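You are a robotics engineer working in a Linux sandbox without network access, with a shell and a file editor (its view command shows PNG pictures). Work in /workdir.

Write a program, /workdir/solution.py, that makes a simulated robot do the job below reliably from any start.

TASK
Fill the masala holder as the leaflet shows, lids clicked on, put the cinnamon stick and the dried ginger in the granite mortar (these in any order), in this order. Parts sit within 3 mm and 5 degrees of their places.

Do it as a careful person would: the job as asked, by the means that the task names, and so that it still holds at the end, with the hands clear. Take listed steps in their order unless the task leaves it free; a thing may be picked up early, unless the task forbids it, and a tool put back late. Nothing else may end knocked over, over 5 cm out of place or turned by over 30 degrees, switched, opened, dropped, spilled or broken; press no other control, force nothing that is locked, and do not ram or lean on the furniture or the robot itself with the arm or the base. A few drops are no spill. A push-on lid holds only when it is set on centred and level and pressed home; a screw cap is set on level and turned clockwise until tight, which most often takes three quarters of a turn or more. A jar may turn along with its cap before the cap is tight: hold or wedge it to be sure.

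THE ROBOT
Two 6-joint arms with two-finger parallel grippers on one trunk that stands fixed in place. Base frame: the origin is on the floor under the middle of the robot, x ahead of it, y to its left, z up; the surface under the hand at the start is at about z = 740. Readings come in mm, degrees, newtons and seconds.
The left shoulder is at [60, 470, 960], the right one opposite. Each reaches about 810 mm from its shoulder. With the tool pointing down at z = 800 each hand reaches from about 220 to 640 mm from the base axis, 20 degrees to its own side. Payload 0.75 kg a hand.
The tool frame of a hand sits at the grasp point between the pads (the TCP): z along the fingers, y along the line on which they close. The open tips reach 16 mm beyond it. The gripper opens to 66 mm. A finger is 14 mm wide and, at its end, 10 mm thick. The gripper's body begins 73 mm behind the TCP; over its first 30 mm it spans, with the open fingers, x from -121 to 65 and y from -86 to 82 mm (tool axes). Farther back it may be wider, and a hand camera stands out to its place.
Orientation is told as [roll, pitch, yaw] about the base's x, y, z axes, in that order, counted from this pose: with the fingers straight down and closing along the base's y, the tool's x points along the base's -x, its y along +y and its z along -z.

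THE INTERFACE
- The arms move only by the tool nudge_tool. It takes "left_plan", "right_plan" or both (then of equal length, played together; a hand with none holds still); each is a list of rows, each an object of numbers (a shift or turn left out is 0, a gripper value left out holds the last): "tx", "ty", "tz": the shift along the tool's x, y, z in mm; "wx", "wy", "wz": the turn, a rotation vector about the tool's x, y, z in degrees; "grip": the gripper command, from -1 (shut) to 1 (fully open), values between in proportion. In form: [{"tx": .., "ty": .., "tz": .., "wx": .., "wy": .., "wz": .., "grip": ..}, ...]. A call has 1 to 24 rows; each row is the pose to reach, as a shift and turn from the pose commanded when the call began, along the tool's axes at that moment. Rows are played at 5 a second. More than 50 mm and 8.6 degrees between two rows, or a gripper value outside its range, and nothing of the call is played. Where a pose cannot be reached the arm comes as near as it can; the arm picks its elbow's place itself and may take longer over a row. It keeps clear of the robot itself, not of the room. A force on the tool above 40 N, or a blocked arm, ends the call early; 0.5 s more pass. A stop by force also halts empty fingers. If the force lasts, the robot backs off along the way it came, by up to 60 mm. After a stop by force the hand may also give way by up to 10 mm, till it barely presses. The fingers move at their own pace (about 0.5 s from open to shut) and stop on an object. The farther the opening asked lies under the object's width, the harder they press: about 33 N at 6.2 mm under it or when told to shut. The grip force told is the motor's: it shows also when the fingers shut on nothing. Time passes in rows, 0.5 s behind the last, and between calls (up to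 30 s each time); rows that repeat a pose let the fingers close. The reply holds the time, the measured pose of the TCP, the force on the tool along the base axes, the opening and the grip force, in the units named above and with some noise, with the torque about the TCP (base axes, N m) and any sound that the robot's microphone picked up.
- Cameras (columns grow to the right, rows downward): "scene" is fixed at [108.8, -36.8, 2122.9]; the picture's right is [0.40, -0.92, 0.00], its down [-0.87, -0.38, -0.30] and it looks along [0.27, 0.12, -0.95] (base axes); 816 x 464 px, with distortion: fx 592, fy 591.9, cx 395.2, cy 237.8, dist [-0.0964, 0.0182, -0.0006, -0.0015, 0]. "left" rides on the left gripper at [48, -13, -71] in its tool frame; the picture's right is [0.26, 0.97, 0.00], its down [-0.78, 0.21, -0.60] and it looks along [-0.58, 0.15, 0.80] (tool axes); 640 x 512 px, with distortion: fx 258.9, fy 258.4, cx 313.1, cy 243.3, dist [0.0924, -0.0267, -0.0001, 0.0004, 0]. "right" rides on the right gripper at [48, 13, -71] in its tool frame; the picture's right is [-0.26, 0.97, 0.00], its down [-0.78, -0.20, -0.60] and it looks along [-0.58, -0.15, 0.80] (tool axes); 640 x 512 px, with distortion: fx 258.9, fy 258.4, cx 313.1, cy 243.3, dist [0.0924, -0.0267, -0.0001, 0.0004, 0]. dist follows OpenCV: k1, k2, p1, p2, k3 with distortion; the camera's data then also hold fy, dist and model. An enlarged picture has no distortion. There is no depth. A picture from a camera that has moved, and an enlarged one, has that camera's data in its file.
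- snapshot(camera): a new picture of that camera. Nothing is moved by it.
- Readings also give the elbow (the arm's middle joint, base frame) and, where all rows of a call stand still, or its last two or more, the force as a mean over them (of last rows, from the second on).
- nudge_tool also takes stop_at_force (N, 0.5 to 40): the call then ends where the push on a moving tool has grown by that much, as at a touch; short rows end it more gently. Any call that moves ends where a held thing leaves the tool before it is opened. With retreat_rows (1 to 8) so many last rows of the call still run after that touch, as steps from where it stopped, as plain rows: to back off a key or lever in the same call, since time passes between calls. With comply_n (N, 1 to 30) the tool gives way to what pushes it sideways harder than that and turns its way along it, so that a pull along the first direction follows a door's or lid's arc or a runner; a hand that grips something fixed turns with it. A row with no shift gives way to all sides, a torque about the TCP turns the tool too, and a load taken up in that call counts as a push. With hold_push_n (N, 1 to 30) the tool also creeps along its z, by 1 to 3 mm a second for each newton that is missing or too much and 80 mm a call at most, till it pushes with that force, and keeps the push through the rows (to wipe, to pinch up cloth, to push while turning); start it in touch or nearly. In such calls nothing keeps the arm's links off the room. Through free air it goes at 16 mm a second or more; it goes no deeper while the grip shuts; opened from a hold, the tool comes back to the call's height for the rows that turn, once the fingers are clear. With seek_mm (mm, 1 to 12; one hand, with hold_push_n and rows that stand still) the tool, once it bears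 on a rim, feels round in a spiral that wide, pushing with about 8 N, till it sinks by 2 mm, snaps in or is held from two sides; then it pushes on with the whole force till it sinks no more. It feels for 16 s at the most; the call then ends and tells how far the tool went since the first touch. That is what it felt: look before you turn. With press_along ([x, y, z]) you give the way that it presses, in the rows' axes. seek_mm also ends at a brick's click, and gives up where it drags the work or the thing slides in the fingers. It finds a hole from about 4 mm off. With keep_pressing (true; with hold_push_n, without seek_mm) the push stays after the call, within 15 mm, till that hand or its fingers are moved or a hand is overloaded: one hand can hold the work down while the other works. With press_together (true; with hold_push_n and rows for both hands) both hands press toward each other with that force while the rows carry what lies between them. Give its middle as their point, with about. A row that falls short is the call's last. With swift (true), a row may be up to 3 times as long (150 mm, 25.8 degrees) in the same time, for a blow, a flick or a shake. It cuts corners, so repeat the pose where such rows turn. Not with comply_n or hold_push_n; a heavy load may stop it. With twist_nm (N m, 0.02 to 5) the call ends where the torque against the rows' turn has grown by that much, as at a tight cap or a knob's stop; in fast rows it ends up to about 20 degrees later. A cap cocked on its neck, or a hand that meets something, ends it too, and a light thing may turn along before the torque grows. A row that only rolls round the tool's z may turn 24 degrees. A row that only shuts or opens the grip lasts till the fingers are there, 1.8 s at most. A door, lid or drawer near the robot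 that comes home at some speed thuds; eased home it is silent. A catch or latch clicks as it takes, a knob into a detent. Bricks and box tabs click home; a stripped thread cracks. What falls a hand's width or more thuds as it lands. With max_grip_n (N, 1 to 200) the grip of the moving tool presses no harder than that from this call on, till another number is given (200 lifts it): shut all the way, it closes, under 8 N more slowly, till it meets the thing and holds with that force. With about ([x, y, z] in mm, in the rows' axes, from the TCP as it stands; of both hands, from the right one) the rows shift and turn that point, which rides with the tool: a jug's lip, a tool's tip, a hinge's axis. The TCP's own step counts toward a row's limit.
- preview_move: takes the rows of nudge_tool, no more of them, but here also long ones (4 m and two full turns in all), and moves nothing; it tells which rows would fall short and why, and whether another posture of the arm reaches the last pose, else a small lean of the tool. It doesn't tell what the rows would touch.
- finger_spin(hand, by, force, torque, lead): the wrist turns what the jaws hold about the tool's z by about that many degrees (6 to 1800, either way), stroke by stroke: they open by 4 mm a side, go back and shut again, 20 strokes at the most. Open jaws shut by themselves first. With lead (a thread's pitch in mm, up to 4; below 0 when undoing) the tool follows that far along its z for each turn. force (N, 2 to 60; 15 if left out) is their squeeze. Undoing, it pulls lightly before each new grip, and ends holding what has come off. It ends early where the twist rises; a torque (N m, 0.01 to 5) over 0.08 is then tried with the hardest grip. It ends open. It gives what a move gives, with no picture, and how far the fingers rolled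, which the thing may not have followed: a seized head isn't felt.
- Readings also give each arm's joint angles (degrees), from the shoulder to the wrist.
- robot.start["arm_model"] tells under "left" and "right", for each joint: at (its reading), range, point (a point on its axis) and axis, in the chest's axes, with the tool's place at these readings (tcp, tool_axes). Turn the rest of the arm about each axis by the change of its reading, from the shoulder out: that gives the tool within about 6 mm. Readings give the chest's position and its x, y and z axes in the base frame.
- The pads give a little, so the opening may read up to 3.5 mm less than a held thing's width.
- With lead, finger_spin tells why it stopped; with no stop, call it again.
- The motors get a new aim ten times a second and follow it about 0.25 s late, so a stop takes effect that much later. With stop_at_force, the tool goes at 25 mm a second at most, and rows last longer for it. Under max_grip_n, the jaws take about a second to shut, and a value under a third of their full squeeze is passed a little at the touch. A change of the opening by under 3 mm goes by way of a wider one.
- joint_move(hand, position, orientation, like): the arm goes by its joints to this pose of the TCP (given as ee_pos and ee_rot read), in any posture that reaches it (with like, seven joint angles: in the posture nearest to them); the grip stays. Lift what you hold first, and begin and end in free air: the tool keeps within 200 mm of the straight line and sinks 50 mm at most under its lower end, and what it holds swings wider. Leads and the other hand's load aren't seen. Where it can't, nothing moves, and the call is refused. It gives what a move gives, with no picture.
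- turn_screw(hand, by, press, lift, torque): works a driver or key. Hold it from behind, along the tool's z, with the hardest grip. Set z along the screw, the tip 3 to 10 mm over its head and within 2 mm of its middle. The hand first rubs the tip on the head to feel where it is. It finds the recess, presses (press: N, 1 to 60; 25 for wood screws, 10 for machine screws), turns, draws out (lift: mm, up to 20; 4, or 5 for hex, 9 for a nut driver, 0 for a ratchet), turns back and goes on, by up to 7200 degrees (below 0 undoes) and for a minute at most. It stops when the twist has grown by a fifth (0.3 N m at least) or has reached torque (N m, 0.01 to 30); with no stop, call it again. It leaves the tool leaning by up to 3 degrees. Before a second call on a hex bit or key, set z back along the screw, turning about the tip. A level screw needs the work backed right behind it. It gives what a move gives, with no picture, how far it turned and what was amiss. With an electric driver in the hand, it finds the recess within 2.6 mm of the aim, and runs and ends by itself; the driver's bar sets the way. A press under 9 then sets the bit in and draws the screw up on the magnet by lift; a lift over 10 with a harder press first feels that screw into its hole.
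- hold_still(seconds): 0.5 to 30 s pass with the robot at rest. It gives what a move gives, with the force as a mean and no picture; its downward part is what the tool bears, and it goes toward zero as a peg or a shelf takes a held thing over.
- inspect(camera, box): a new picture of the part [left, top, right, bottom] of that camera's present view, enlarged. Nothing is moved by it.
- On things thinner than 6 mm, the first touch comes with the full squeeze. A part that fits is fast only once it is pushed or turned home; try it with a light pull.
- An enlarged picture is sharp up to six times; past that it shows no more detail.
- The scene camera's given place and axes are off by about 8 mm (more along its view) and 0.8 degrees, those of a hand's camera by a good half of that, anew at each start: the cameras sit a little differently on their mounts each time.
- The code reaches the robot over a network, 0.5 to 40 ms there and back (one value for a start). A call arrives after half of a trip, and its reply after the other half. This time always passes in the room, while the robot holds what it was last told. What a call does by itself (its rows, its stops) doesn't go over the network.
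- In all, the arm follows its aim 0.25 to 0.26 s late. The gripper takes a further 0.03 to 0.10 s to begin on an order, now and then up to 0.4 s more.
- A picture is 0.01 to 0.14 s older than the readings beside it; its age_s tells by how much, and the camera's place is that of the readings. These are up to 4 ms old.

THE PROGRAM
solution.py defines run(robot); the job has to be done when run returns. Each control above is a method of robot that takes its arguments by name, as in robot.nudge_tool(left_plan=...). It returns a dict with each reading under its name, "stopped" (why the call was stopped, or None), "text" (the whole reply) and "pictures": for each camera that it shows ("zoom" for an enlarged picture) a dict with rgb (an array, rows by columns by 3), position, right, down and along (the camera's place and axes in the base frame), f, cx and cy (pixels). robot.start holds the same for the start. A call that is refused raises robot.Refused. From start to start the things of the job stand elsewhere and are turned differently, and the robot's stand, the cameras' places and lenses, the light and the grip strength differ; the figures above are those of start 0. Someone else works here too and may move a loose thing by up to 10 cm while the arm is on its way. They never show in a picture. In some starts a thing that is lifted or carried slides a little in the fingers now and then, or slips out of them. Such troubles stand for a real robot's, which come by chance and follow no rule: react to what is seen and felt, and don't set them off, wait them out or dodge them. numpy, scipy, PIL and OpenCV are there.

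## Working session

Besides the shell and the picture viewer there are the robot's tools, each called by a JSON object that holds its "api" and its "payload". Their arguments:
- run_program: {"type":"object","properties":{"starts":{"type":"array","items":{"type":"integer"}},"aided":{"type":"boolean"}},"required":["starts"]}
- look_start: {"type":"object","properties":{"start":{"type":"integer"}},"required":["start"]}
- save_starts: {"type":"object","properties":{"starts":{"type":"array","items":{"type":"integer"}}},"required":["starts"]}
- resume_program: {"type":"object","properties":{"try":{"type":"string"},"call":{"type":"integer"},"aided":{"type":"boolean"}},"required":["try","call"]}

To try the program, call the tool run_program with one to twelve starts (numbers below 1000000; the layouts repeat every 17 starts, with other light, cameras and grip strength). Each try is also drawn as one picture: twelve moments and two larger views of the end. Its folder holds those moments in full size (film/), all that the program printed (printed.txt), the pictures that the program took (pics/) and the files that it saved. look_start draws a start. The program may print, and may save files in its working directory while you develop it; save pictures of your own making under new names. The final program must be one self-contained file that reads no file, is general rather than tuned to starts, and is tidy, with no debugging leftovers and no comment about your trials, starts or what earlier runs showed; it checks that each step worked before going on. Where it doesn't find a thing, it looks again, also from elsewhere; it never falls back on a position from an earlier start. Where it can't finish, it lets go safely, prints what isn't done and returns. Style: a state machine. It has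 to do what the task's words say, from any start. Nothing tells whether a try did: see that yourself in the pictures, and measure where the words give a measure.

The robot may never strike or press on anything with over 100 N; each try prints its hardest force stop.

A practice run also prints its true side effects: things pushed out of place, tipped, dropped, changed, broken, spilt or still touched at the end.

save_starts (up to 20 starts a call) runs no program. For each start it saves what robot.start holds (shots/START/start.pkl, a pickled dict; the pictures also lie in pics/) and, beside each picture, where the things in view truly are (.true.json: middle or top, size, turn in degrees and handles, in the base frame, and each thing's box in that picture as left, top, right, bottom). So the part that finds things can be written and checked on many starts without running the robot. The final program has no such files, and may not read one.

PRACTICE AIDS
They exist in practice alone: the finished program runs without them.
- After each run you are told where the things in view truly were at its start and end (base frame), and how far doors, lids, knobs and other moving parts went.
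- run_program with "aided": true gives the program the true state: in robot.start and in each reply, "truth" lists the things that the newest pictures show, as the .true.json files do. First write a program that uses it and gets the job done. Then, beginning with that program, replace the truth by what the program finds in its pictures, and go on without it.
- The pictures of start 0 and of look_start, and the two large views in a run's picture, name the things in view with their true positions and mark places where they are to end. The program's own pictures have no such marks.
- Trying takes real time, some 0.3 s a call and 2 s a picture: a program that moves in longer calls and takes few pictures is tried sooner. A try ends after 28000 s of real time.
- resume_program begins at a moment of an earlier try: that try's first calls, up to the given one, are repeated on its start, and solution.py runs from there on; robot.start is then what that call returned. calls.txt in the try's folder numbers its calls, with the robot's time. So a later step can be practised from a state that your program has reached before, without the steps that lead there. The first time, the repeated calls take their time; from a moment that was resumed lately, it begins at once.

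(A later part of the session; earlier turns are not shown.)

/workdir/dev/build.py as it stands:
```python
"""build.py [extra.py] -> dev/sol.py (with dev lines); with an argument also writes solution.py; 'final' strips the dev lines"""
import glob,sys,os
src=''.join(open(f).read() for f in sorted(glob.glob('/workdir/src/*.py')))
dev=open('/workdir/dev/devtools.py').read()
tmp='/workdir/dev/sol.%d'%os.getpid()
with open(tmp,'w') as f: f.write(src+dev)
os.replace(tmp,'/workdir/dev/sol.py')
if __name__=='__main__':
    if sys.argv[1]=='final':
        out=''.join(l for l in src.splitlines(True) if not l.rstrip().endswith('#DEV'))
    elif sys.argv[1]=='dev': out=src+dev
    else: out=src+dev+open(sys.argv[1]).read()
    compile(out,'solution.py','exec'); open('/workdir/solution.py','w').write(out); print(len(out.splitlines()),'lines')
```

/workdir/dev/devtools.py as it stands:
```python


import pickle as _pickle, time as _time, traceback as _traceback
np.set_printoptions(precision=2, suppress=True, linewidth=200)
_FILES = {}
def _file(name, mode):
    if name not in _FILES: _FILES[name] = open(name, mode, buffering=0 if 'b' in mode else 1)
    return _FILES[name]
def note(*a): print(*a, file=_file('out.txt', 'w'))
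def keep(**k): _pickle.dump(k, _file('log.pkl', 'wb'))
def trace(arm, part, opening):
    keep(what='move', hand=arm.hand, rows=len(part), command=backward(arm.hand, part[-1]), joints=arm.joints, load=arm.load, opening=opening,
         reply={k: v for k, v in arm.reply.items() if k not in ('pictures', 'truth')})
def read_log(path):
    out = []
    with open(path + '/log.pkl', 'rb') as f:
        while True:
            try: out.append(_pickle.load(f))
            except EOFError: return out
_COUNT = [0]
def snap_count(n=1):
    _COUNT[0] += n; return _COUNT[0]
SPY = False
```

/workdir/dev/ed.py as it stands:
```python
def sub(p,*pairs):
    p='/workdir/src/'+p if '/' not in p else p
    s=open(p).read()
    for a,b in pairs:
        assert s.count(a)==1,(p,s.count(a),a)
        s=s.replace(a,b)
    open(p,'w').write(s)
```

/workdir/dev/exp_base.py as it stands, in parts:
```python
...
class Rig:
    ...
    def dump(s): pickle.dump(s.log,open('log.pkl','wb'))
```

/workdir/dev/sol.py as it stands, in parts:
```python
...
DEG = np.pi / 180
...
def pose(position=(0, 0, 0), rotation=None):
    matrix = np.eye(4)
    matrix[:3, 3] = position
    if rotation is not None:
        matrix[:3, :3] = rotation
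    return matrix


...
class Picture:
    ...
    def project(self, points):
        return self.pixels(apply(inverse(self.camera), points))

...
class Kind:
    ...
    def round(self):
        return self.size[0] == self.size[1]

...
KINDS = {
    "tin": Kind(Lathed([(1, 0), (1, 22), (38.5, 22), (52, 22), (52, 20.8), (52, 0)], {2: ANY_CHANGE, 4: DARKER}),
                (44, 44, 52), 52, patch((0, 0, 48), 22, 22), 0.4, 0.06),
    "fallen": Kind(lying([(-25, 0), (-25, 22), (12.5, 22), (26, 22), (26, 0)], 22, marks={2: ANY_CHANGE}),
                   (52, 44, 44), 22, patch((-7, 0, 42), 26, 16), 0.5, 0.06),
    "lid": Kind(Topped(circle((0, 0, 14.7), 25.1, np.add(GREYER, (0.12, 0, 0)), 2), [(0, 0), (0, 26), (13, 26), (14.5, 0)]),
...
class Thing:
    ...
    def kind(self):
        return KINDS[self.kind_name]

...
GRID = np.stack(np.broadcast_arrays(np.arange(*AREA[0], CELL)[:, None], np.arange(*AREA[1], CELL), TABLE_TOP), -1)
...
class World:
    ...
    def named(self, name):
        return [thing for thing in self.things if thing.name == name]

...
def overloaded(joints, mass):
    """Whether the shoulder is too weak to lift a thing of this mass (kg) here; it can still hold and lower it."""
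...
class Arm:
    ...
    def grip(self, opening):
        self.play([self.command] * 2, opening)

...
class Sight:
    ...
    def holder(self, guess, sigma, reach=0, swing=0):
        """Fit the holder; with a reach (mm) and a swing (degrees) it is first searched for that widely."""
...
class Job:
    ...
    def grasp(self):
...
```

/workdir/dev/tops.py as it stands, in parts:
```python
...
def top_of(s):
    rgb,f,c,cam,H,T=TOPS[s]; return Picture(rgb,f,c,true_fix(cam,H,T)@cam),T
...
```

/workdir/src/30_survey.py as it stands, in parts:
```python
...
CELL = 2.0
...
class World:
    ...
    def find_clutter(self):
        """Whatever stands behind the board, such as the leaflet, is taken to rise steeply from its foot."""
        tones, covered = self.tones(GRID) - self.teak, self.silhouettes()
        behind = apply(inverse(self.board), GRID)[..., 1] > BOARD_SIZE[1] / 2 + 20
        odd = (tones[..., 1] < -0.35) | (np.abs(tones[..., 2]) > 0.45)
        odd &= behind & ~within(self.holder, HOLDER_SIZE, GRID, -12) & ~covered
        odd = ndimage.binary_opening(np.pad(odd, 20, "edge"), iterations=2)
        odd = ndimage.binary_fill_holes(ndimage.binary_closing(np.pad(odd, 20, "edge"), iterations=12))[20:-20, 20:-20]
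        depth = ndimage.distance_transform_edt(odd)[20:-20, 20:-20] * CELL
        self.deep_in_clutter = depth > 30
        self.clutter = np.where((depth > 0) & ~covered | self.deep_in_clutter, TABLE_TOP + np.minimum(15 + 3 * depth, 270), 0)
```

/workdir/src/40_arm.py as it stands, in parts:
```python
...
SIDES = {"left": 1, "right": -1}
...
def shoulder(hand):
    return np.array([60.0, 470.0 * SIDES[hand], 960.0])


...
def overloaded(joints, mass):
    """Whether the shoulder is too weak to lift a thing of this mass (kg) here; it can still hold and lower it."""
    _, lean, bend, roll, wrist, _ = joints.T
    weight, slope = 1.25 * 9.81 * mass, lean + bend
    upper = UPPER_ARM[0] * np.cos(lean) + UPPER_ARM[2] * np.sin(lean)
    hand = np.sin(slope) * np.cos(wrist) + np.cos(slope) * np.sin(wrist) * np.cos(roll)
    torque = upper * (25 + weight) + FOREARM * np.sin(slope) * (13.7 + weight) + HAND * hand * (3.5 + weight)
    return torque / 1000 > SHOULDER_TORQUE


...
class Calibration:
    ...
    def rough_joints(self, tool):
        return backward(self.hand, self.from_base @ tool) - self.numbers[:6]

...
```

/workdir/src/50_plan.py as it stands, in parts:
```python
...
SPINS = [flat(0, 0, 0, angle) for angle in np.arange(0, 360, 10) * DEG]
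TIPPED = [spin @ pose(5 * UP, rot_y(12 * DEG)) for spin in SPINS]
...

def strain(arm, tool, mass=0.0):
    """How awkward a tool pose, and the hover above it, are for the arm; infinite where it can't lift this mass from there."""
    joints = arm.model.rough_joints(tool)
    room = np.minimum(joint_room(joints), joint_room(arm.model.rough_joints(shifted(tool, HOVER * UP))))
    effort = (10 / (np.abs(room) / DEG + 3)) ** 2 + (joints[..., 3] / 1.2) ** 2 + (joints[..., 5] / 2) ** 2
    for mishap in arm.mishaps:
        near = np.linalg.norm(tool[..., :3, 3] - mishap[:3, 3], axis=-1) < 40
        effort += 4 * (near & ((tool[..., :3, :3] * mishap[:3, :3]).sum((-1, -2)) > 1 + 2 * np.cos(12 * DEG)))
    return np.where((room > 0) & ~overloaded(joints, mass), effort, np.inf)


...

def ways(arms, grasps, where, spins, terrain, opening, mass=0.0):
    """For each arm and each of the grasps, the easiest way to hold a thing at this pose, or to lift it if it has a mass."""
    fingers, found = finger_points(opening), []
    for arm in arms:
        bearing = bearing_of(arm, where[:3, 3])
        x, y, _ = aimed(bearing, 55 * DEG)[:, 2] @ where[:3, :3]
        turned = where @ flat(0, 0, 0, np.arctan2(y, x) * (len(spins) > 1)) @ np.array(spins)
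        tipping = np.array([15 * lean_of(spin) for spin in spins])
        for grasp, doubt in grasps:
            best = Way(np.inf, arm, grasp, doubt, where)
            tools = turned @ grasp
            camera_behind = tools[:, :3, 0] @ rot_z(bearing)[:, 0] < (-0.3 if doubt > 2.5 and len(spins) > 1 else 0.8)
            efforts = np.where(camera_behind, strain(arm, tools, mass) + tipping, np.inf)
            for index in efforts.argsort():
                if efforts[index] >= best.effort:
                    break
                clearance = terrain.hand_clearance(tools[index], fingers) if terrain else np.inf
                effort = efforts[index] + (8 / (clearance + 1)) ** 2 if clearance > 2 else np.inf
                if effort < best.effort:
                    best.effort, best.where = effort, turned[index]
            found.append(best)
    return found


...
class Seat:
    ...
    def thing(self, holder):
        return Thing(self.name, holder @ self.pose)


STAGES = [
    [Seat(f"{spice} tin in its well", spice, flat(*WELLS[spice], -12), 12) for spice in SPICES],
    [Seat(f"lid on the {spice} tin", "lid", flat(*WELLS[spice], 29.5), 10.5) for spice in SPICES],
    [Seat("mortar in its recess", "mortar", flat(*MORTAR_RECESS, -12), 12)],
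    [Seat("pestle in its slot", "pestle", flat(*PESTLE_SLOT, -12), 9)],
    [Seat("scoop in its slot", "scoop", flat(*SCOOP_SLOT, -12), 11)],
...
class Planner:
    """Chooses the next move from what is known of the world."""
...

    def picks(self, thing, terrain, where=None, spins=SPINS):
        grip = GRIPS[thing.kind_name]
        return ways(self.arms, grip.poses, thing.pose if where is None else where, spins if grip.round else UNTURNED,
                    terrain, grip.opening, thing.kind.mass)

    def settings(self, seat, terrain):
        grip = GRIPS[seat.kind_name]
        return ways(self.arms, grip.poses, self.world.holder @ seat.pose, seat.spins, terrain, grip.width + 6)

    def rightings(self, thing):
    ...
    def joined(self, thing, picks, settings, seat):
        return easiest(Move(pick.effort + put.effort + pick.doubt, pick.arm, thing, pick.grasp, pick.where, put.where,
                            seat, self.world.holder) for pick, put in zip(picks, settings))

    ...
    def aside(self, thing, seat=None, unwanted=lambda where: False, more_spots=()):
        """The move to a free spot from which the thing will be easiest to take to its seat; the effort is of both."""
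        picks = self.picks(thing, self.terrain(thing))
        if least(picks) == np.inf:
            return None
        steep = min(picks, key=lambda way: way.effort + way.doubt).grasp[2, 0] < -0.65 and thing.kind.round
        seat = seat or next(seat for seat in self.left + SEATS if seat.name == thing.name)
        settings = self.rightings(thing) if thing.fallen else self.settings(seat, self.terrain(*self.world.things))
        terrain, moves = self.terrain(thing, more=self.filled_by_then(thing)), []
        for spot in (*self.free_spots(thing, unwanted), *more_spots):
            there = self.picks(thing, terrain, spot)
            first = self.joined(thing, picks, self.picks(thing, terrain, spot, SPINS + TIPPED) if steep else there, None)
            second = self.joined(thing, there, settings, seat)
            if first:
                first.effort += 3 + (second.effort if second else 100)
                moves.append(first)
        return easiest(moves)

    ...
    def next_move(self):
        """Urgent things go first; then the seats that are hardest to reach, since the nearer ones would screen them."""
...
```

```bash
cd /workdir && cat > /tmp/e4.py <<'EOF'
from ed import sub
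sub('50_plan.py',
('''def strain(arm, tool, mass=0.0):
    """How awkward a tool pose, and the hover above it, are for the arm; infinite where it can't lift this mass from there."""
''','''def strain(arm, tool, mass=0.0, lifting=False):
    """How awkward a tool pose, and the hover above it, are for the arm with this mass; infinite where they can't be done."""
'''),
("""    return np.where((room > 0) & ~overloaded(joints, mass), effort, np.inf)
""","""    return np.where(room > 0, effort, np.inf) + np.where(overloaded(joints, mass), np.inf if lifting else 7, 0)
"""),
('''def ways(arms, grasps, where, spins, terrain, opening, mass=0.0):
    """For each arm and each of the grasps, the easiest way to hold a thing at this pose, or to lift it if it has a mass."""
''','''def ways(arms, grasps, where, spins, terrain, opening, mass=0.0, lifting=False):
    """For each arm and each of the grasps, the easiest way to hold a thing at this pose."""
'''),
("strain(arm, tools, mass) + tipping","strain(arm, tools, mass, lifting) + tipping"),
("def picks(self, thing, terrain, where=None, spins=SPINS):","def picks(self, thing, terrain, where=None, spins=SPINS, lifting=True):"),
("terrain, grip.opening, thing.kind.mass)","terrain, grip.opening, thing.kind.mass, lifting)"),
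("""        return ways(self.arms, grip.poses, self.world.holder @ seat.pose, seat.spins, terrain, grip.width + 6)
""","""        return ways(self.arms, grip.poses, self.world.holder @ seat.pose, seat.spins, terrain, grip.width + 6,
                    KINDS[seat.kind_name].mass)
"""),
("""            there = self.picks(thing, terrain, spot)
            first = self.joined(thing, picks, self.picks(thing, terrain, spot, SPINS + TIPPED) if steep else there, None)
""","""            there = puts = self.picks(thing, terrain, spot)
            if steep or thing.name == "mortar":
                puts = self.picks(thing, terrain, spot, SPINS + TIPPED * bool(steep), lifting=False)
            first = self.joined(thing, picks, puts, None)
"""))
EOF
./py /tmp/e4.py && python dev/build.py dev && (./py dev/t_plan.py 13 0 1 2 3 4 5 6 7 > /tmp/p1.txt & ./py dev/t_plan.py 8 9 10 11 12 14 15 16 > /tmp/p2.txt; wait; cat /tmp/p1.txt /tmp/p2.txt)
```

```text
2292 lines
13 17s tea L45/9|pep L30/5|car L16/1|clo L8/1|lid L24/3|lid L39/7|lid L16/2|lid L30/5|>mor R24/14|mor L30/3|pes R24/5|sco R16/5|cin L0/2|gin L0/3
0 18s >lid L24/7|pep L24/3|tea R24/2|car L16/2|clo L0/1|lid L24/3|lid R24/3|lid L16/2|lid L0/2|>mor R24/14|mor L16/1|pes R16/4|sco R8/3|cin L0/2|gin L0/2
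1 43s >lid L48/13|car L30/5|>pep L0/5|pep R24/2|clo L16/2|>tea L8/5|tea R8/1|lid L30/4|>lid L0/6|lid R16/2|lid L16/2|>lid L35/8|lid R8/2|mor R16/9|pes R0/3|sco R0/3|>gin R0/6|gin L0/3|cin L0/2
2 25s pep L16/2|tea L35/5|car L0/1|clo L0/1|lid L16/2|lid L30/4|lid L0/2|lid L0/2|>mor R8/11|mor L8/1|pes R8/3|sco R-20/4|cin L16/6|>gin R0/7|gin L0/2
3 25s >lid L52/17|pep L35/6|car L16/3|tea R35/6|clo L8/1|lid L39/5|lid L16/2|>lid L0/6|lid R16/2|lid L8/2|mor R30/11|pes R8/4|sco R0/3|cin L0/2|gin L0/3
4 28s pep L16/3|tea L39/7|car L8/1|clo L0/1|lid L24/3|lid L35/6|lid L8/2|lid L24/3|mor R35/12|pes R8/4|sco R0/3|>cin R0/7|cin L0/2|gin L0/3
5 33s pep L24/3|>tea L0/6|tea R24/2|car L8/2|clo L8/1|lid L24/3|lid L42/6|lid L8/2|lid L0/2|>mor R24/14|mor L16/1|pes R16/4|sco R8/3|>cin R0/6|cin L0/2|gin L8/4
6 39s >pep L0/9|pep R39/6|car L30/4|>tea L42/12|tea R24/3|clo L16/2|lid L48/8|lid L30/4|>lid L0/7|lid R30/4|lid L16/2|mor R39/13|pes R16/5|sco R8/3|>gin R0/8|gin L8/4|cin L0/3
7 33s car R30/3|clo L42/6|>pep L0/5|pep R16/1|tea R39/6|lid L35/4|lid L16/3|>lid L0/5|lid R8/2|>lid L42/14|lid R8/2|mor R8/8|pes R0/3|sco R0/3|gin R8/7|cin R8/3
8 39s car L35/5|clo L16/3|>pep L0/5|pep R24/2|>tea L64/25|tea R8/1|lid L35/4|lid L24/2|>lid L0/6|lid R16/2|>lid L8/5|lid R8/2|mor R16/8|pes R0/3|sco R0/3|>gin R8/7|gin L0/3|cin L0/3
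9 17s pep L16/3|tea L35/4|car L8/1|clo L0/1|lid L16/2|lid L30/4|lid L8/1|lid L35/9|>mor R8/12|mor L8/1|pes R8/3|sco R8/3|cin L0/2|gin L0/3
10 83s >gin R0/4|PULL left [-62. -28.] -> [-36. -18.  10.] awk 39>3|tea L39/5|pep L24/3|car L30/3|clo L8/1|lid L35/5|lid L24/4|lid L8/2|lid L0/1|mor R0/0|>pes R0/21|pes R30/16|sco R16/5|>cin L0/10|cin R16/6|gin R0/2
11 51s >lid L42/16|>gin R35/11|pep L39/7|car L24/3|clo L8/1|>tea L30/8|tea R8/1|lid R24/3|lid L24/3|lid L8/2|>lid L0/6|lid R16/2|mor R24/10|pes R0/3|sco R30/8|cin L0/2|gin L0/3
12 24s pep R24/3|car L24/3|>tea L0/5|tea R16/1|clo L30/3|lid L35/5|lid L24/3|>lid L0/6|lid R16/2|lid L35/5|mor R24/10|pes R8/3|sco R0/2|cin L8/3|gin L0/3
14 38s >clo L16/8|clo R35/4|car R30/3|>pep L0/5|pep R24/2|>tea L0/5|tea R16/2|lid R30/4|>lid L0/6|lid R16/2|>lid L8/5|lid R16/2|>lid L16/6|lid R8/2|mor R24/2|pes R0/3|sco R-10/3|gin R0/3|cin R0/2
15 56s >cin R35/11|car L24/2|>pep L0/5|pep R8/1|clo L8/1|>tea L0/4|tea R0/1|lid L16/2|lid L35/4|lid L8/1|>lid L0/5|lid R0/2|mor R8/8|pes R0/3|sco R0/3|cin L0/2|>gin R0/6|gin L0/2
16 30s pep L16/4|tea L35/6|car L8/1|clo L0/1|lid L16/2|lid L30/4|lid L0/2|lid L30/5|>mor R8/11|mor L8/1|pes R8/3|>sco R-30/9|sco R0/3|>cin L24/12|cin L0/2|gin L0/2
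```

```bash
cd /workdir && cat > /tmp/e5.py <<'EOF'
from ed import sub
sub('40_arm.py',("weight, slope = 1.25 * 9.81 * mass, lean + bend","weight, slope = 9.81 * mass, lean + bend"))
sub('50_plan.py',
("""    return np.where(room > 0, effort, np.inf) + np.where(overloaded(joints, mass), np.inf if lifting else 7, 0)
""","""    if lifting:
        effort += np.where(overloaded(joints, mass), np.inf, 15 * overloaded(joints, 1.25 * mass))
    return np.where(room > 0, effort + 7 * overloaded(joints, mass), np.inf)
"""))
EOF
./py /tmp/e5.py && python dev/build.py dev && cat > /tmp/t14.py <<'EOF'
from t_plan import *
for s in range(17):
    w=copy.deepcopy(W[s]); w.first_holder=w.holder
    done=STAGES[0]+STAGES[1]; w.things=[t for t in w.things if t.kind_name not in('tin','lid')]
    P=Planner(arms,w,done); m=w.named('mortar')[0]; seat=STAGES[2][0]
    r=(w.holder@seat.pose)[:3,3]; mv=P.next_move()
    print(s,'mortar',[round(np.linalg.norm((m.pose[:3,3]-shoulder(h))[:2])) for h in SIDES],'recess',[round(np.linalg.norm((r-shoulder(h))[:2])) for h in SIDES],mv.thing.name,mv.arm.hand,'seat' if mv.seat else mv.end[:3,3].round(),'%.1f'%mv.effort,'tilt %.0f'%(np.arcsin(-mv.grasp[2,0])/DEG),'end reach',round(np.linalg.norm(((mv.end@mv.grasp)[:3,3]-shoulder(mv.arm.hand))[:2])), overloaded(mv.arm.model.rough_joints(mv.end@mv.grasp),0.5))
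EOF
./py /tmp/t14.py
```

```text
2294 lines
0 mortar [811, 452] recess [504, 736] mortar right [467.  78. 766.] 13.9 tilt 24 end reach 667 True
1 mortar [874, 429] recess [570, 655] mortar right seat 8.6 tilt 16 end reach 634 True
2 mortar [819, 419] recess [464, 710] mortar right [416.  19. 766.] 7.1 tilt 24 end reach 589 False
3 mortar [900, 439] recess [532, 698] mortar right seat 10.9 tilt 30 end reach 682 True
4 mortar [727, 439] recess [477, 708] mortar right [433.  12. 766.] 9.3 tilt 30 end reach 600 False
5 mortar [755, 490] recess [502, 736] mortar right [466.  79. 766.] 13.7 tilt 24 end reach 668 True
6 mortar [926, 449] recess [570, 723] mortar right seat 12.7 tilt 39 end reach 712 True
7 mortar [904, 424] recess [592, 612] mortar right seat 3.3 tilt 30 end reach 596 False
8 mortar [908, 434] recess [587, 649] mortar right seat 8.4 tilt 16 end reach 629 True
9 mortar [755, 327] recess [462, 713] mortar right [416.  22. 766.] 7.6 tilt 24 end reach 586 False
10 mortar [788, 338] recess [660, 581] mortar right seat 0.8 tilt 8 end reach 551 False
11 mortar [777, 335] recess [543, 681] mortar right seat 10.4 tilt 24 end reach 666 True
12 mortar [807, 449] recess [543, 683] mortar right seat 10.0 tilt 24 end reach 667 True
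13 mortar [808, 466] recess [509, 759] mortar right [475.  62. 766.] 14.3 tilt 24 end reach 660 True
14 mortar [1013, 422] recess [690, 580] mortar right seat 0.7 tilt 8 end reach 549 False
15 mortar [931, 357] recess [537, 625] mortar right seat 4.5 tilt 35 end reach 602 False
16 mortar [730, 451] recess [464, 711] mortar right [416.  19. 766.] 7.0 tilt 24 end reach 590 False
```

```bash
cd /workdir && cat dev/t_survey.py | head -40; cat dev/surv.py; cat > /tmp/cl.py <<'EOF'
from t_plan import *
ims=[]
for s in (1,3,7,8,11,15):
    top,T=top_of(s); w=W[s]
    uv=top.project(GRID).astype(np.float32); im=cv2.remap(top.rgb,uv[...,0],uv[...,1],cv2.INTER_LINEAR)
    m=w.clutter>0; e=m&~ndimage.binary_erosion(m); im[e]=(255,0,0); m=w.deep_in_clutter; im[m&~ndimage.binary_erosion(m)]=(0,0,255)
    ims.append(im[::-1,::-1])
im=np.vstack([np.hstack(ims[i:i+2]) for i in (0,2,4)]); cv2.imwrite('/tmp/m.png',im[...,::-1])
EOF
./py /tmp/cl.py
```

```text
from tops import *
import time
ims=[]
for s in range(17):
    rgb,f,c,cam,H,T=TOPS[s]; w=World(); t0=time.time(); w.update(Picture(rgb,f,c,cam),[]); t1=time.time()
    fix=true_fix(cam,w.holder,T); o=[]
    for t in T[1:]:
        k=kind_of(t['name']); c=[x for x in w.things if x.kind_name==k and (k!='tin' or x.name in t['name'])]
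        if not c: o.append(t['name']+' MISSING'); continue
        cen=lambda x:apply(fix@x.pose,UP*x.kind.size[2]/2); x=min(c,key=lambda x:np.linalg.norm(cen(x)-t['centre'])); d=cen(x)-t['centre']
        dy=0 if x.kind.round else wrap(yaw_of(fix@x.pose)-t['yaw']*DEG)/DEG; dt=lean_of(x.pose)/DEG-t['tilt'] if x.kind.round else 0
        if k in('cinnamon',): dy=wrap(dy*2*DEG)/2/DEG
        if np.linalg.norm(d[:2])>4 or abs(d[2])>2 or abs(dy)>4 or abs(dt)>4: o.append('%s %s yaw%.0f tilt%.0f/%d'%(x.name,d.round(),dy,dt,t['tilt']))
    b=fix@w.board; w2=list(w.things); w.update(Picture(rgb,f,c0:=TOPS[s][2],cam),[])
    print(s,'%.1f %.1f'%(t1-t0,time.time()-t1),len(w.things),(b[:2,3]-T[-1]['centre'][:2]).round(),o)
    ims.append(np.repeat(np.clip(w.clutter[::-1,::-1]-700,0,255).astype(np.uint8)[:110,:,None],3,2))
save('/tmp/m.png',grid(ims,3))
"""top views of a run's surveys"""
import build
from sol import *
from u import *
import glob,os,json
def pic_of(f):
    j=json.load(open(f[:-4]+'.json')); j['rgb']=cv2.imread(f)[:,:,::-1].copy(); return Picture.of(j)
def surveys(d):
    files=sorted(glob.glob(d+'/pics/*zoom*.png'),key=lambda f:int(os.path.basename(f).split('_')[0]))
    groups=[]; last=-5
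    for f in files:
        c=int(os.path.basename(f).split('_')[0])
        if c!=last+1: groups.append([])
        groups[-1].append(f); last=c
    n=len(groups[0]); out=[]
    for g in groups: out+=[g[i:i+n] for i in range(0,len(g),n)]
    return out
def call_of(g): return int(os.path.basename(g[0]).split('_')[0])
def top_from(g): return stitch([pic_of(f) for f in g])
def mark(im,top,pts,col):
    for u,v in top.project(pts): cv2.circle(im,(int(u*16),int(v*16)),12,col,-1,cv2.LINE_AA,4)
```

View /tmp/m.png

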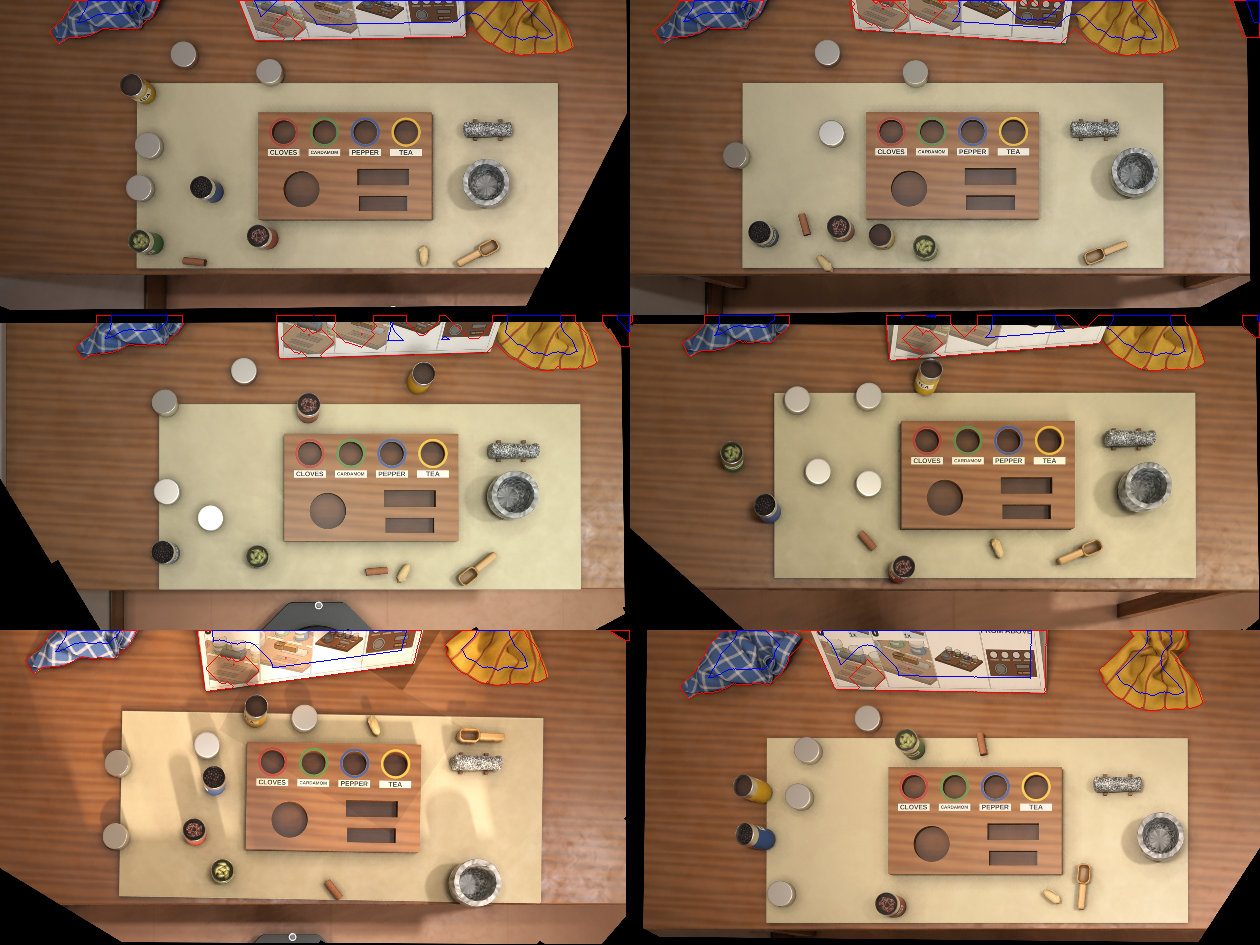

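```bash
cd /workdir && cat > /tmp/e6.py <<'EOF'
from ed import sub
sub('30_survey.py',
("""        odd = ndimage.binary_fill_holes(ndimage.binary_closing(np.pad(odd, 20, "edge"), iterations=12))[20:-20, 20:-20]
        depth = ndimage.distance_transform_edt(odd)[20:-20, 20:-20] * CELL
""","""        depth = ndimage.distance_transform_edt(np.maximum.accumulate(odd[20:-20, 20:-20])) * CELL
"""))
EOF
./py /tmp/e6.py; cat > /tmp/cl.py <<'EOF'
from t_plan import *
ims=[]
for s in range(17):
    top,T=top_of(s); w=W[s]; w.top=top; w.find_clutter(); w.top=None
    uv=top.project(GRID).astype(np.float32); im=cv2.remap(top.rgb,uv[...,0],uv[...,1],cv2.INTER_LINEAR)
    m=w.clutter>0; e=m&~ndimage.binary_erosion(m); im[e]=(255,0,0); m=w.deep_in_clutter; im[m&~ndimage.binary_erosion(m)]=(0,0,255)
    ims.append(im[::-1,::-1][:115])
ims.append(ims[0]*0); pickle.dump(W,open('/tmp/worlds.pkl','wb'))
im=np.vstack([np.hstack(ims[i:i+2]) for i in range(0,18,2)]); cv2.imwrite('/tmp/m.png',im[...,::-1])
EOF
./py /tmp/cl.py
```

```text
(no output)
```

View /tmp/m.png

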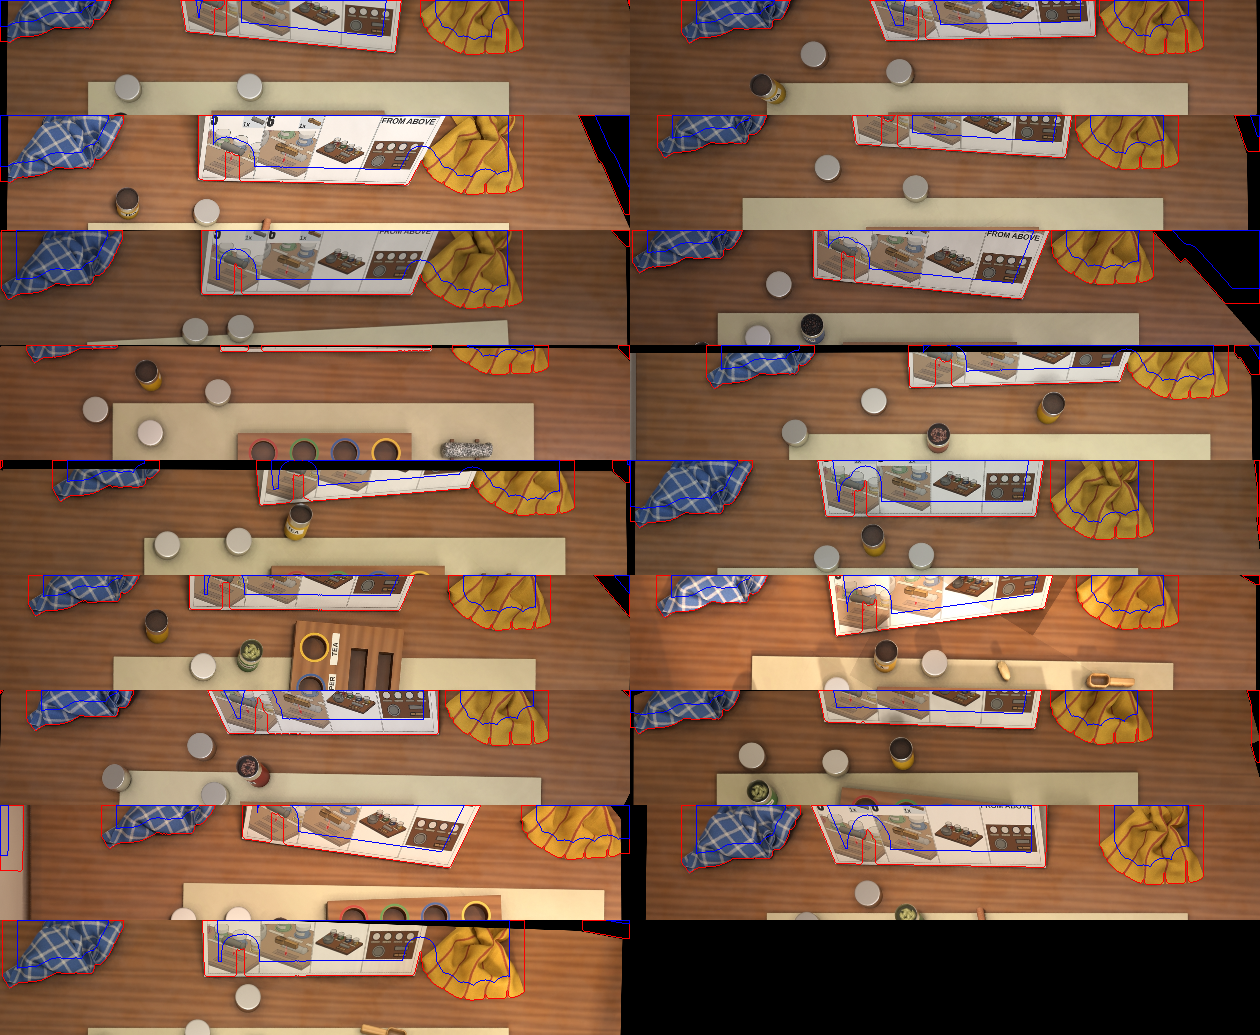

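```bash
cd /workdir && cat > /tmp/e6.py <<'EOF'
from ed import sub
sub('30_survey.py',
("""        odd = ndimage.binary_opening(np.pad(odd, 20, "edge"), iterations=2)
        depth = ndimage.distance_transform_edt(np.maximum.accumulate(odd[20:-20, 20:-20])) * CELL
""","""        odd = ndimage.binary_opening(np.pad(odd, 20, "edge"), iterations=2)
        odd = ndimage.binary_closing(np.maximum.accumulate(odd), np.ones((1, 21)))
        depth = ndimage.distance_transform_edt(odd[20:-20, 20:-20]) * CELL
"""))
EOF
./py /tmp/e6.py; ./py /tmp/cl.py; python dev/build.py dev
```

```text
2294 lines
```

{"api": "run_program", "payload": {"starts": [47,48,58,42]}}

```text
start 47: the program ran to its end; ended at 723 s after 602 calls; force stops 0; side effects: none; picture: runs/019_start47/film.png
truly, at the start (base frame, mm): teak masala holder middle [509.0, 77.0, 756.0], turned -96.0 degrees; clove tin middle [410.0, 407.0, 772.0], turned -20.0 degrees; cardamom tin middle [614.0, 387.0, 772.0], turned -79.0 degrees; pepper tin middle [307.0, 424.0, 772.0], turned -133.0 degrees; tea leaf tin middle [696.0, 117.0, 766.0], turned 90.0 degrees; granite mortar middle [461.0, -234.0, 773.0], turned 116.0 degrees; granite pestle middle [570.0, -212.0, 760.0], turned -90.0 degrees; wooden scoop middle [363.0, -210.0, 755.0], turned 90.0 degrees; steel tin lid middle [544.0, 490.0, 753.0], turned 46.0 degrees; steel tin lid middle [684.0, 249.0, 751.0], turned 48.0 degrees; steel tin lid middle [541.0, 329.0, 753.0], turned 168.0 degrees; steel tin lid middle [699.0, 415.0, 747.0], turned -125.0 degrees; cinnamon stick middle [335.0, 64.0, 754.0], turned 40.0 degrees; dried ginger middle [324.0, 195.0, 754.0], turned 64.0 degrees; cream work board middle [482.0,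 68.0, 745.0], turned -90.0 degrees
truly, at the end (base frame, mm): teak masala holder middle [508.0, 78.0, 756.0], turned -96.0 degrees; clove tin middle [588.0, 190.0, 780.0], turned -47.0 degrees; cardamom tin middle [577.0, 111.0, 780.0], turned -105.0 degrees; pepper tin middle [569.0, 31.0, 780.0], turned -74.0 degrees; tea leaf tin middle [560.0, -49.0, 780.0], turned 71.0 degrees; granite mortar middle [473.0, 166.0, 781.0], turned 84.0 degrees; granite pestle middle [476.0, 7.0, 768.0], turned -96.0 degrees; wooden scoop middle [425.0, 10.0, 763.0], turned -97.0 degrees; steel tin lid middle [560.0, -49.0, 803.0], turned -35.0 degrees; steel tin lid middle [588.0, 190.0, 803.0], turned 17.0 degrees; steel tin lid middle [577.0, 111.0, 803.0], turned 149.0 degrees; steel tin lid middle [569.0, 31.0, 803.0], turned -161.0 degrees; cinnamon stick middle [473.0, 167.0, 779.0], turned 143.0 degrees; dried ginger middle [471.0, 166.0, 795.0], turned 144.0 degrees

start 48: the program ran to its end; ended at 802 s after 774 calls; force stops 0; side effects: none; picture: runs/019_start48/film.png
truly, at the start (base frame, mm): teak masala holder middle [533.0, -159.0, 756.0], turned -88.0 degrees; clove tin middle [566.0, 112.0, 772.0], turned -17.0 degrees; cardamom tin middle [442.0, 79.0, 772.0], turned -46.0 degrees; pepper tin middle [356.0, 202.0, 772.0], turned 15.0 degrees; tea leaf tin middle [395.0, 275.0, 772.0], turned -159.0 degrees; granite mortar middle [481.0, -453.0, 773.0], turned 169.0 degrees; granite pestle middle [567.0, -401.0, 760.0], turned -91.0 degrees; wooden scoop middle [353.0, -443.0, 755.0], turned -150.0 degrees; steel tin lid middle [327.0, 34.0, 753.0], turned -92.0 degrees; steel tin lid middle [485.0, 315.0, 751.0],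 turned 19.0 degrees; steel tin lid middle [599.0, 188.0, 753.0], turned -123.0 degrees; steel tin lid middle [597.0, 296.0, 753.0], turned 51.0 degrees; cinnamon stick middle [315.0, -43.0, 754.0], turned 63.0 degrees; dried ginger middle [333.0, -273.0, 754.0], turned 56.0 degrees; cream work board middle [485.0, -119.0, 745.0], turned -91.0 degrees
truly, at the end (base frame, mm): teak masala holder middle [534.0, -159.0, 756.0], turned -88.0 degrees; clove tin middle [595.0, -38.0, 780.0], turned -71.0 degrees; cardamom tin middle [598.0, -117.0, 780.0], turned -67.0 degrees; pepper tin middle [600.0, -197.0, 780.0], turned -14.0 degrees; tea leaf tin middle [602.0, -276.0, 780.0], turned 163.0 degrees; granite mortar middle [486.0, -75.0, 781.0], turned 167.0 degrees; granite pestle middle [512.0, -236.0, 768.0], turned -88.0 degrees; wooden scoop middle [461.0, -238.0, 763.0], turned -88.0 degrees; steel tin lid middle [595.0, -38.0, 803.0], turned -136.0 degrees; steel tin lid middle [598.0, -117.0, 803.0], turned -50.0 degrees; steel tin lid middle [602.0, -276.0, 803.0], turned 157.0 degrees; steel tin lid middle [600.0, -197.0, 803.0], turned -12.0 degrees; cinnamon stick middle [494.0, -87.0, 783.0], turned 32.0 degrees; dried ginger middle [483.0, -73.0, 779.0], turned 39.0 degrees

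start 58: the program ran to its end; ended at 861 s after 675 calls; force stops 0; side effects: none; picture: runs/019_start58/film.png
truly, at the start (base frame, mm): teak masala holder middle [485.0, -75.0, 756.0], turned -90.0 degrees; clove tin middle [638.0, 48.0, 772.0], turned 157.0 degrees; cardamom tin middle [350.0, 146.0, 772.0], turned -95.0 degrees; pepper tin middle [358.0, 324.0, 772.0], turned 14.0 degrees; tea leaf tin middle [698.0, -172.0, 766.0], turned 91.0 degrees; granite mortar middle [465.0, -342.0, 773.0], turned -178.0 degrees; granite pestle middle [557.0, -355.0, 760.0], turned -90.0 degrees; wooden scoop middle [327.0, -284.0, 755.0], turned -51.0 degrees; steel tin lid middle [479.0, 326.0, 753.0], turned 48.0 degrees; steel tin lid middle [427.0, 240.0, 753.0], turned -73.0 degrees; steel tin lid middle [655.0, 330.0, 752.0], turned 31.0 degrees; steel tin lid middle [719.0, 174.0, 747.0], turned -46.0 degrees; cinnamon stick middle [321.0, -86.0, 754.0], turned -85.0 degrees; dried ginger middle [318.0, -140.0, 754.0], turned 150.0 degrees; cream work board middle [470.0, -75.0, 745.0], turned -90.0 degrees
truly, at the end (base frame, mm): teak masala holder middle [485.0, -73.0, 756.0], turned -90.0 degrees; clove tin middle [552.0, 47.0, 780.0], turned 121.0 degrees; cardamom tin middle [551.0, -32.0, 780.0], turned -120.0 degrees; pepper tin middle [550.0, -113.0, 780.0], turned -39.0 degrees; tea leaf tin middle [551.0, -193.0, 780.0], turned 165.0 degrees; granite mortar middle [440.0, 13.0, 781.0], turned -79.0 degrees; granite pestle middle [465.0, -147.0, 768.0], turned -90.0 degrees; wooden scoop middle [412.0, -146.0, 763.0], turned -90.0 degrees; steel tin lid middle [552.0, 47.0, 803.0], turned 46.0 degrees; steel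 tin lid middle [550.0, -113.0, 803.0], turned -92.0 degrees; steel tin lid middle [551.0, -32.0, 803.0], turned -15.0 degrees; steel tin lid middle [551.0, -193.0, 803.0], turned -128.0 degrees; cinnamon stick middle [433.0, 22.0, 781.0], turned -128.0 degrees; dried ginger middle [446.0, 8.0, 779.0], turned 60.0 degrees
Setback: the lid is no longer in sight
Setback: the mortar does not go in
Setback: stopped in row 5 (left hand): the held thing left the tool; the commanded pose is now the measured one

start 42: the program ran to its end; ended at 807 s after 550 calls; force stops 3, the hardest at 40 N; side effects: none; picture: runs/019_start42/film.png
truly, at the start (base frame, mm): teak masala holder middle [507.0, -44.0, 756.0], turned -90.0 degrees; clove tin middle [318.0, 127.0, 772.0], turned 178.0 degrees; cardamom tin middle [538.0, 458.0, 766.0], turned -74.0 degrees; pepper tin middle [436.0, 388.0, 770.0], turned 169.0 degrees; tea leaf tin middle [694.0, 76.0, 769.0], turned -119.0 degrees; granite mortar middle [475.0, -339.0, 773.0], turned -160.0 degrees; granite pestle middle [581.0, -324.0, 760.0], turned -90.0 degrees; wooden scoop middle [355.0, -227.0, 755.0], turned 113.0 degrees; steel tin lid middle [513.0, 289.0, 753.0], turned -9.0 degrees; steel tin lid middle [489.0, 189.0, 753.0], turned 137.0 degrees; steel tin lid middle [655.0, 331.0, 753.0], turned 54.0 degrees; steel tin lid middle [662.0, 190.0, 753.0], turned -102.0 degrees; cinnamon stick middle [377.0, 191.0, 754.0], turned -138.0 degrees; dried ginger middle [364.0, -66.0, 754.0], turned 20.0 degrees; cream work board middle [492.0, -44.0, 745.0], turned -90.0 degrees
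truly, at the end (base frame, mm): teak masala holder middle [506.0, -44.0, 756.0], turned -90.0 degrees; clove tin middle [571.0, 77.0, 780.0], turned -126.0 degrees; cardamom tin middle [334.0, 295.0, 768.0], turned 60.0 degrees; pepper tin middle [573.0, -84.0, 780.0], turned 91.0 degrees; tea leaf tin middle [573.0, -164.0, 780.0], turned 145.0 degrees; granite mortar middle [475.0, -339.0, 773.0], turned -160.0 degrees; granite pestle middle [581.0, -324.0, 760.0], turned -90.0 degrees; wooden scoop middle [355.0, -227.0, 755.0], turned 113.0 degrees; steel tin lid middle [513.0, 289.0, 753.0], turned -9.0 degrees; steel tin lid middle [489.0, 189.0, 753.0], turned 137.0 degrees; steel tin lid middle [655.0, 331.0, 753.0], turned 54.0 degrees; steel tin lid middle [662.0, 190.0, 753.0], turned -102.0 degrees; cinnamon stick middle [377.0, 191.0, 754.0], turned -138.0 degrees; dried ginger middle [364.0, -66.0, 754.0], turned 20.0 degrees
Setback: stopped in row 4 (left hand): the arm was blocked; the commanded pose is now the measured one
Setback: stopped in row 2 (left hand): the force on the tool passed its limit at 40 N (the readings are from after the stop); the commanded pose is now the measured one
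Setback: stopped in row 1 (left hand): the arm was blocked; the commanded pose is now the measured one
Setback: stopped in row 2 (left hand): the force on the tool passed its limit at 40 N (the readings are from after the stop); the commanded pose is now the measured one
Setback: stopped in row 2 (left hand): the force on the tool passed its limit at 40 N (the readings are from after the stop); the commanded pose is now the measured one
Setback: no way is seen to get the cardamom tin in its well
Setback: no way is seen to get the cardamom tin in its well
Setback: no way is seen to get the cardamom tin in its well
Setback: no way is seen to get the cardamom tin in its well
Setback: no way is seen to get the cardamom tin in its well
Setback: no way is seen to get the cardamom tin in its well
Setback: no way is seen to get the cardamom tin in its well
Setback: no way is seen to get the cardamom tin in its well
Not done: cardamom tin in its well
Not done: lid on the clove tin
Not done: lid on the cardamom tin
Not done: lid on the pepper tin
Not done: lid on the tea tin
Not done: mortar in its recess
Not done: pestle in its slot
Not done: scoop in its slot
Not done: cinnamon in the mortar
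Not done: ginger in the mortar
```

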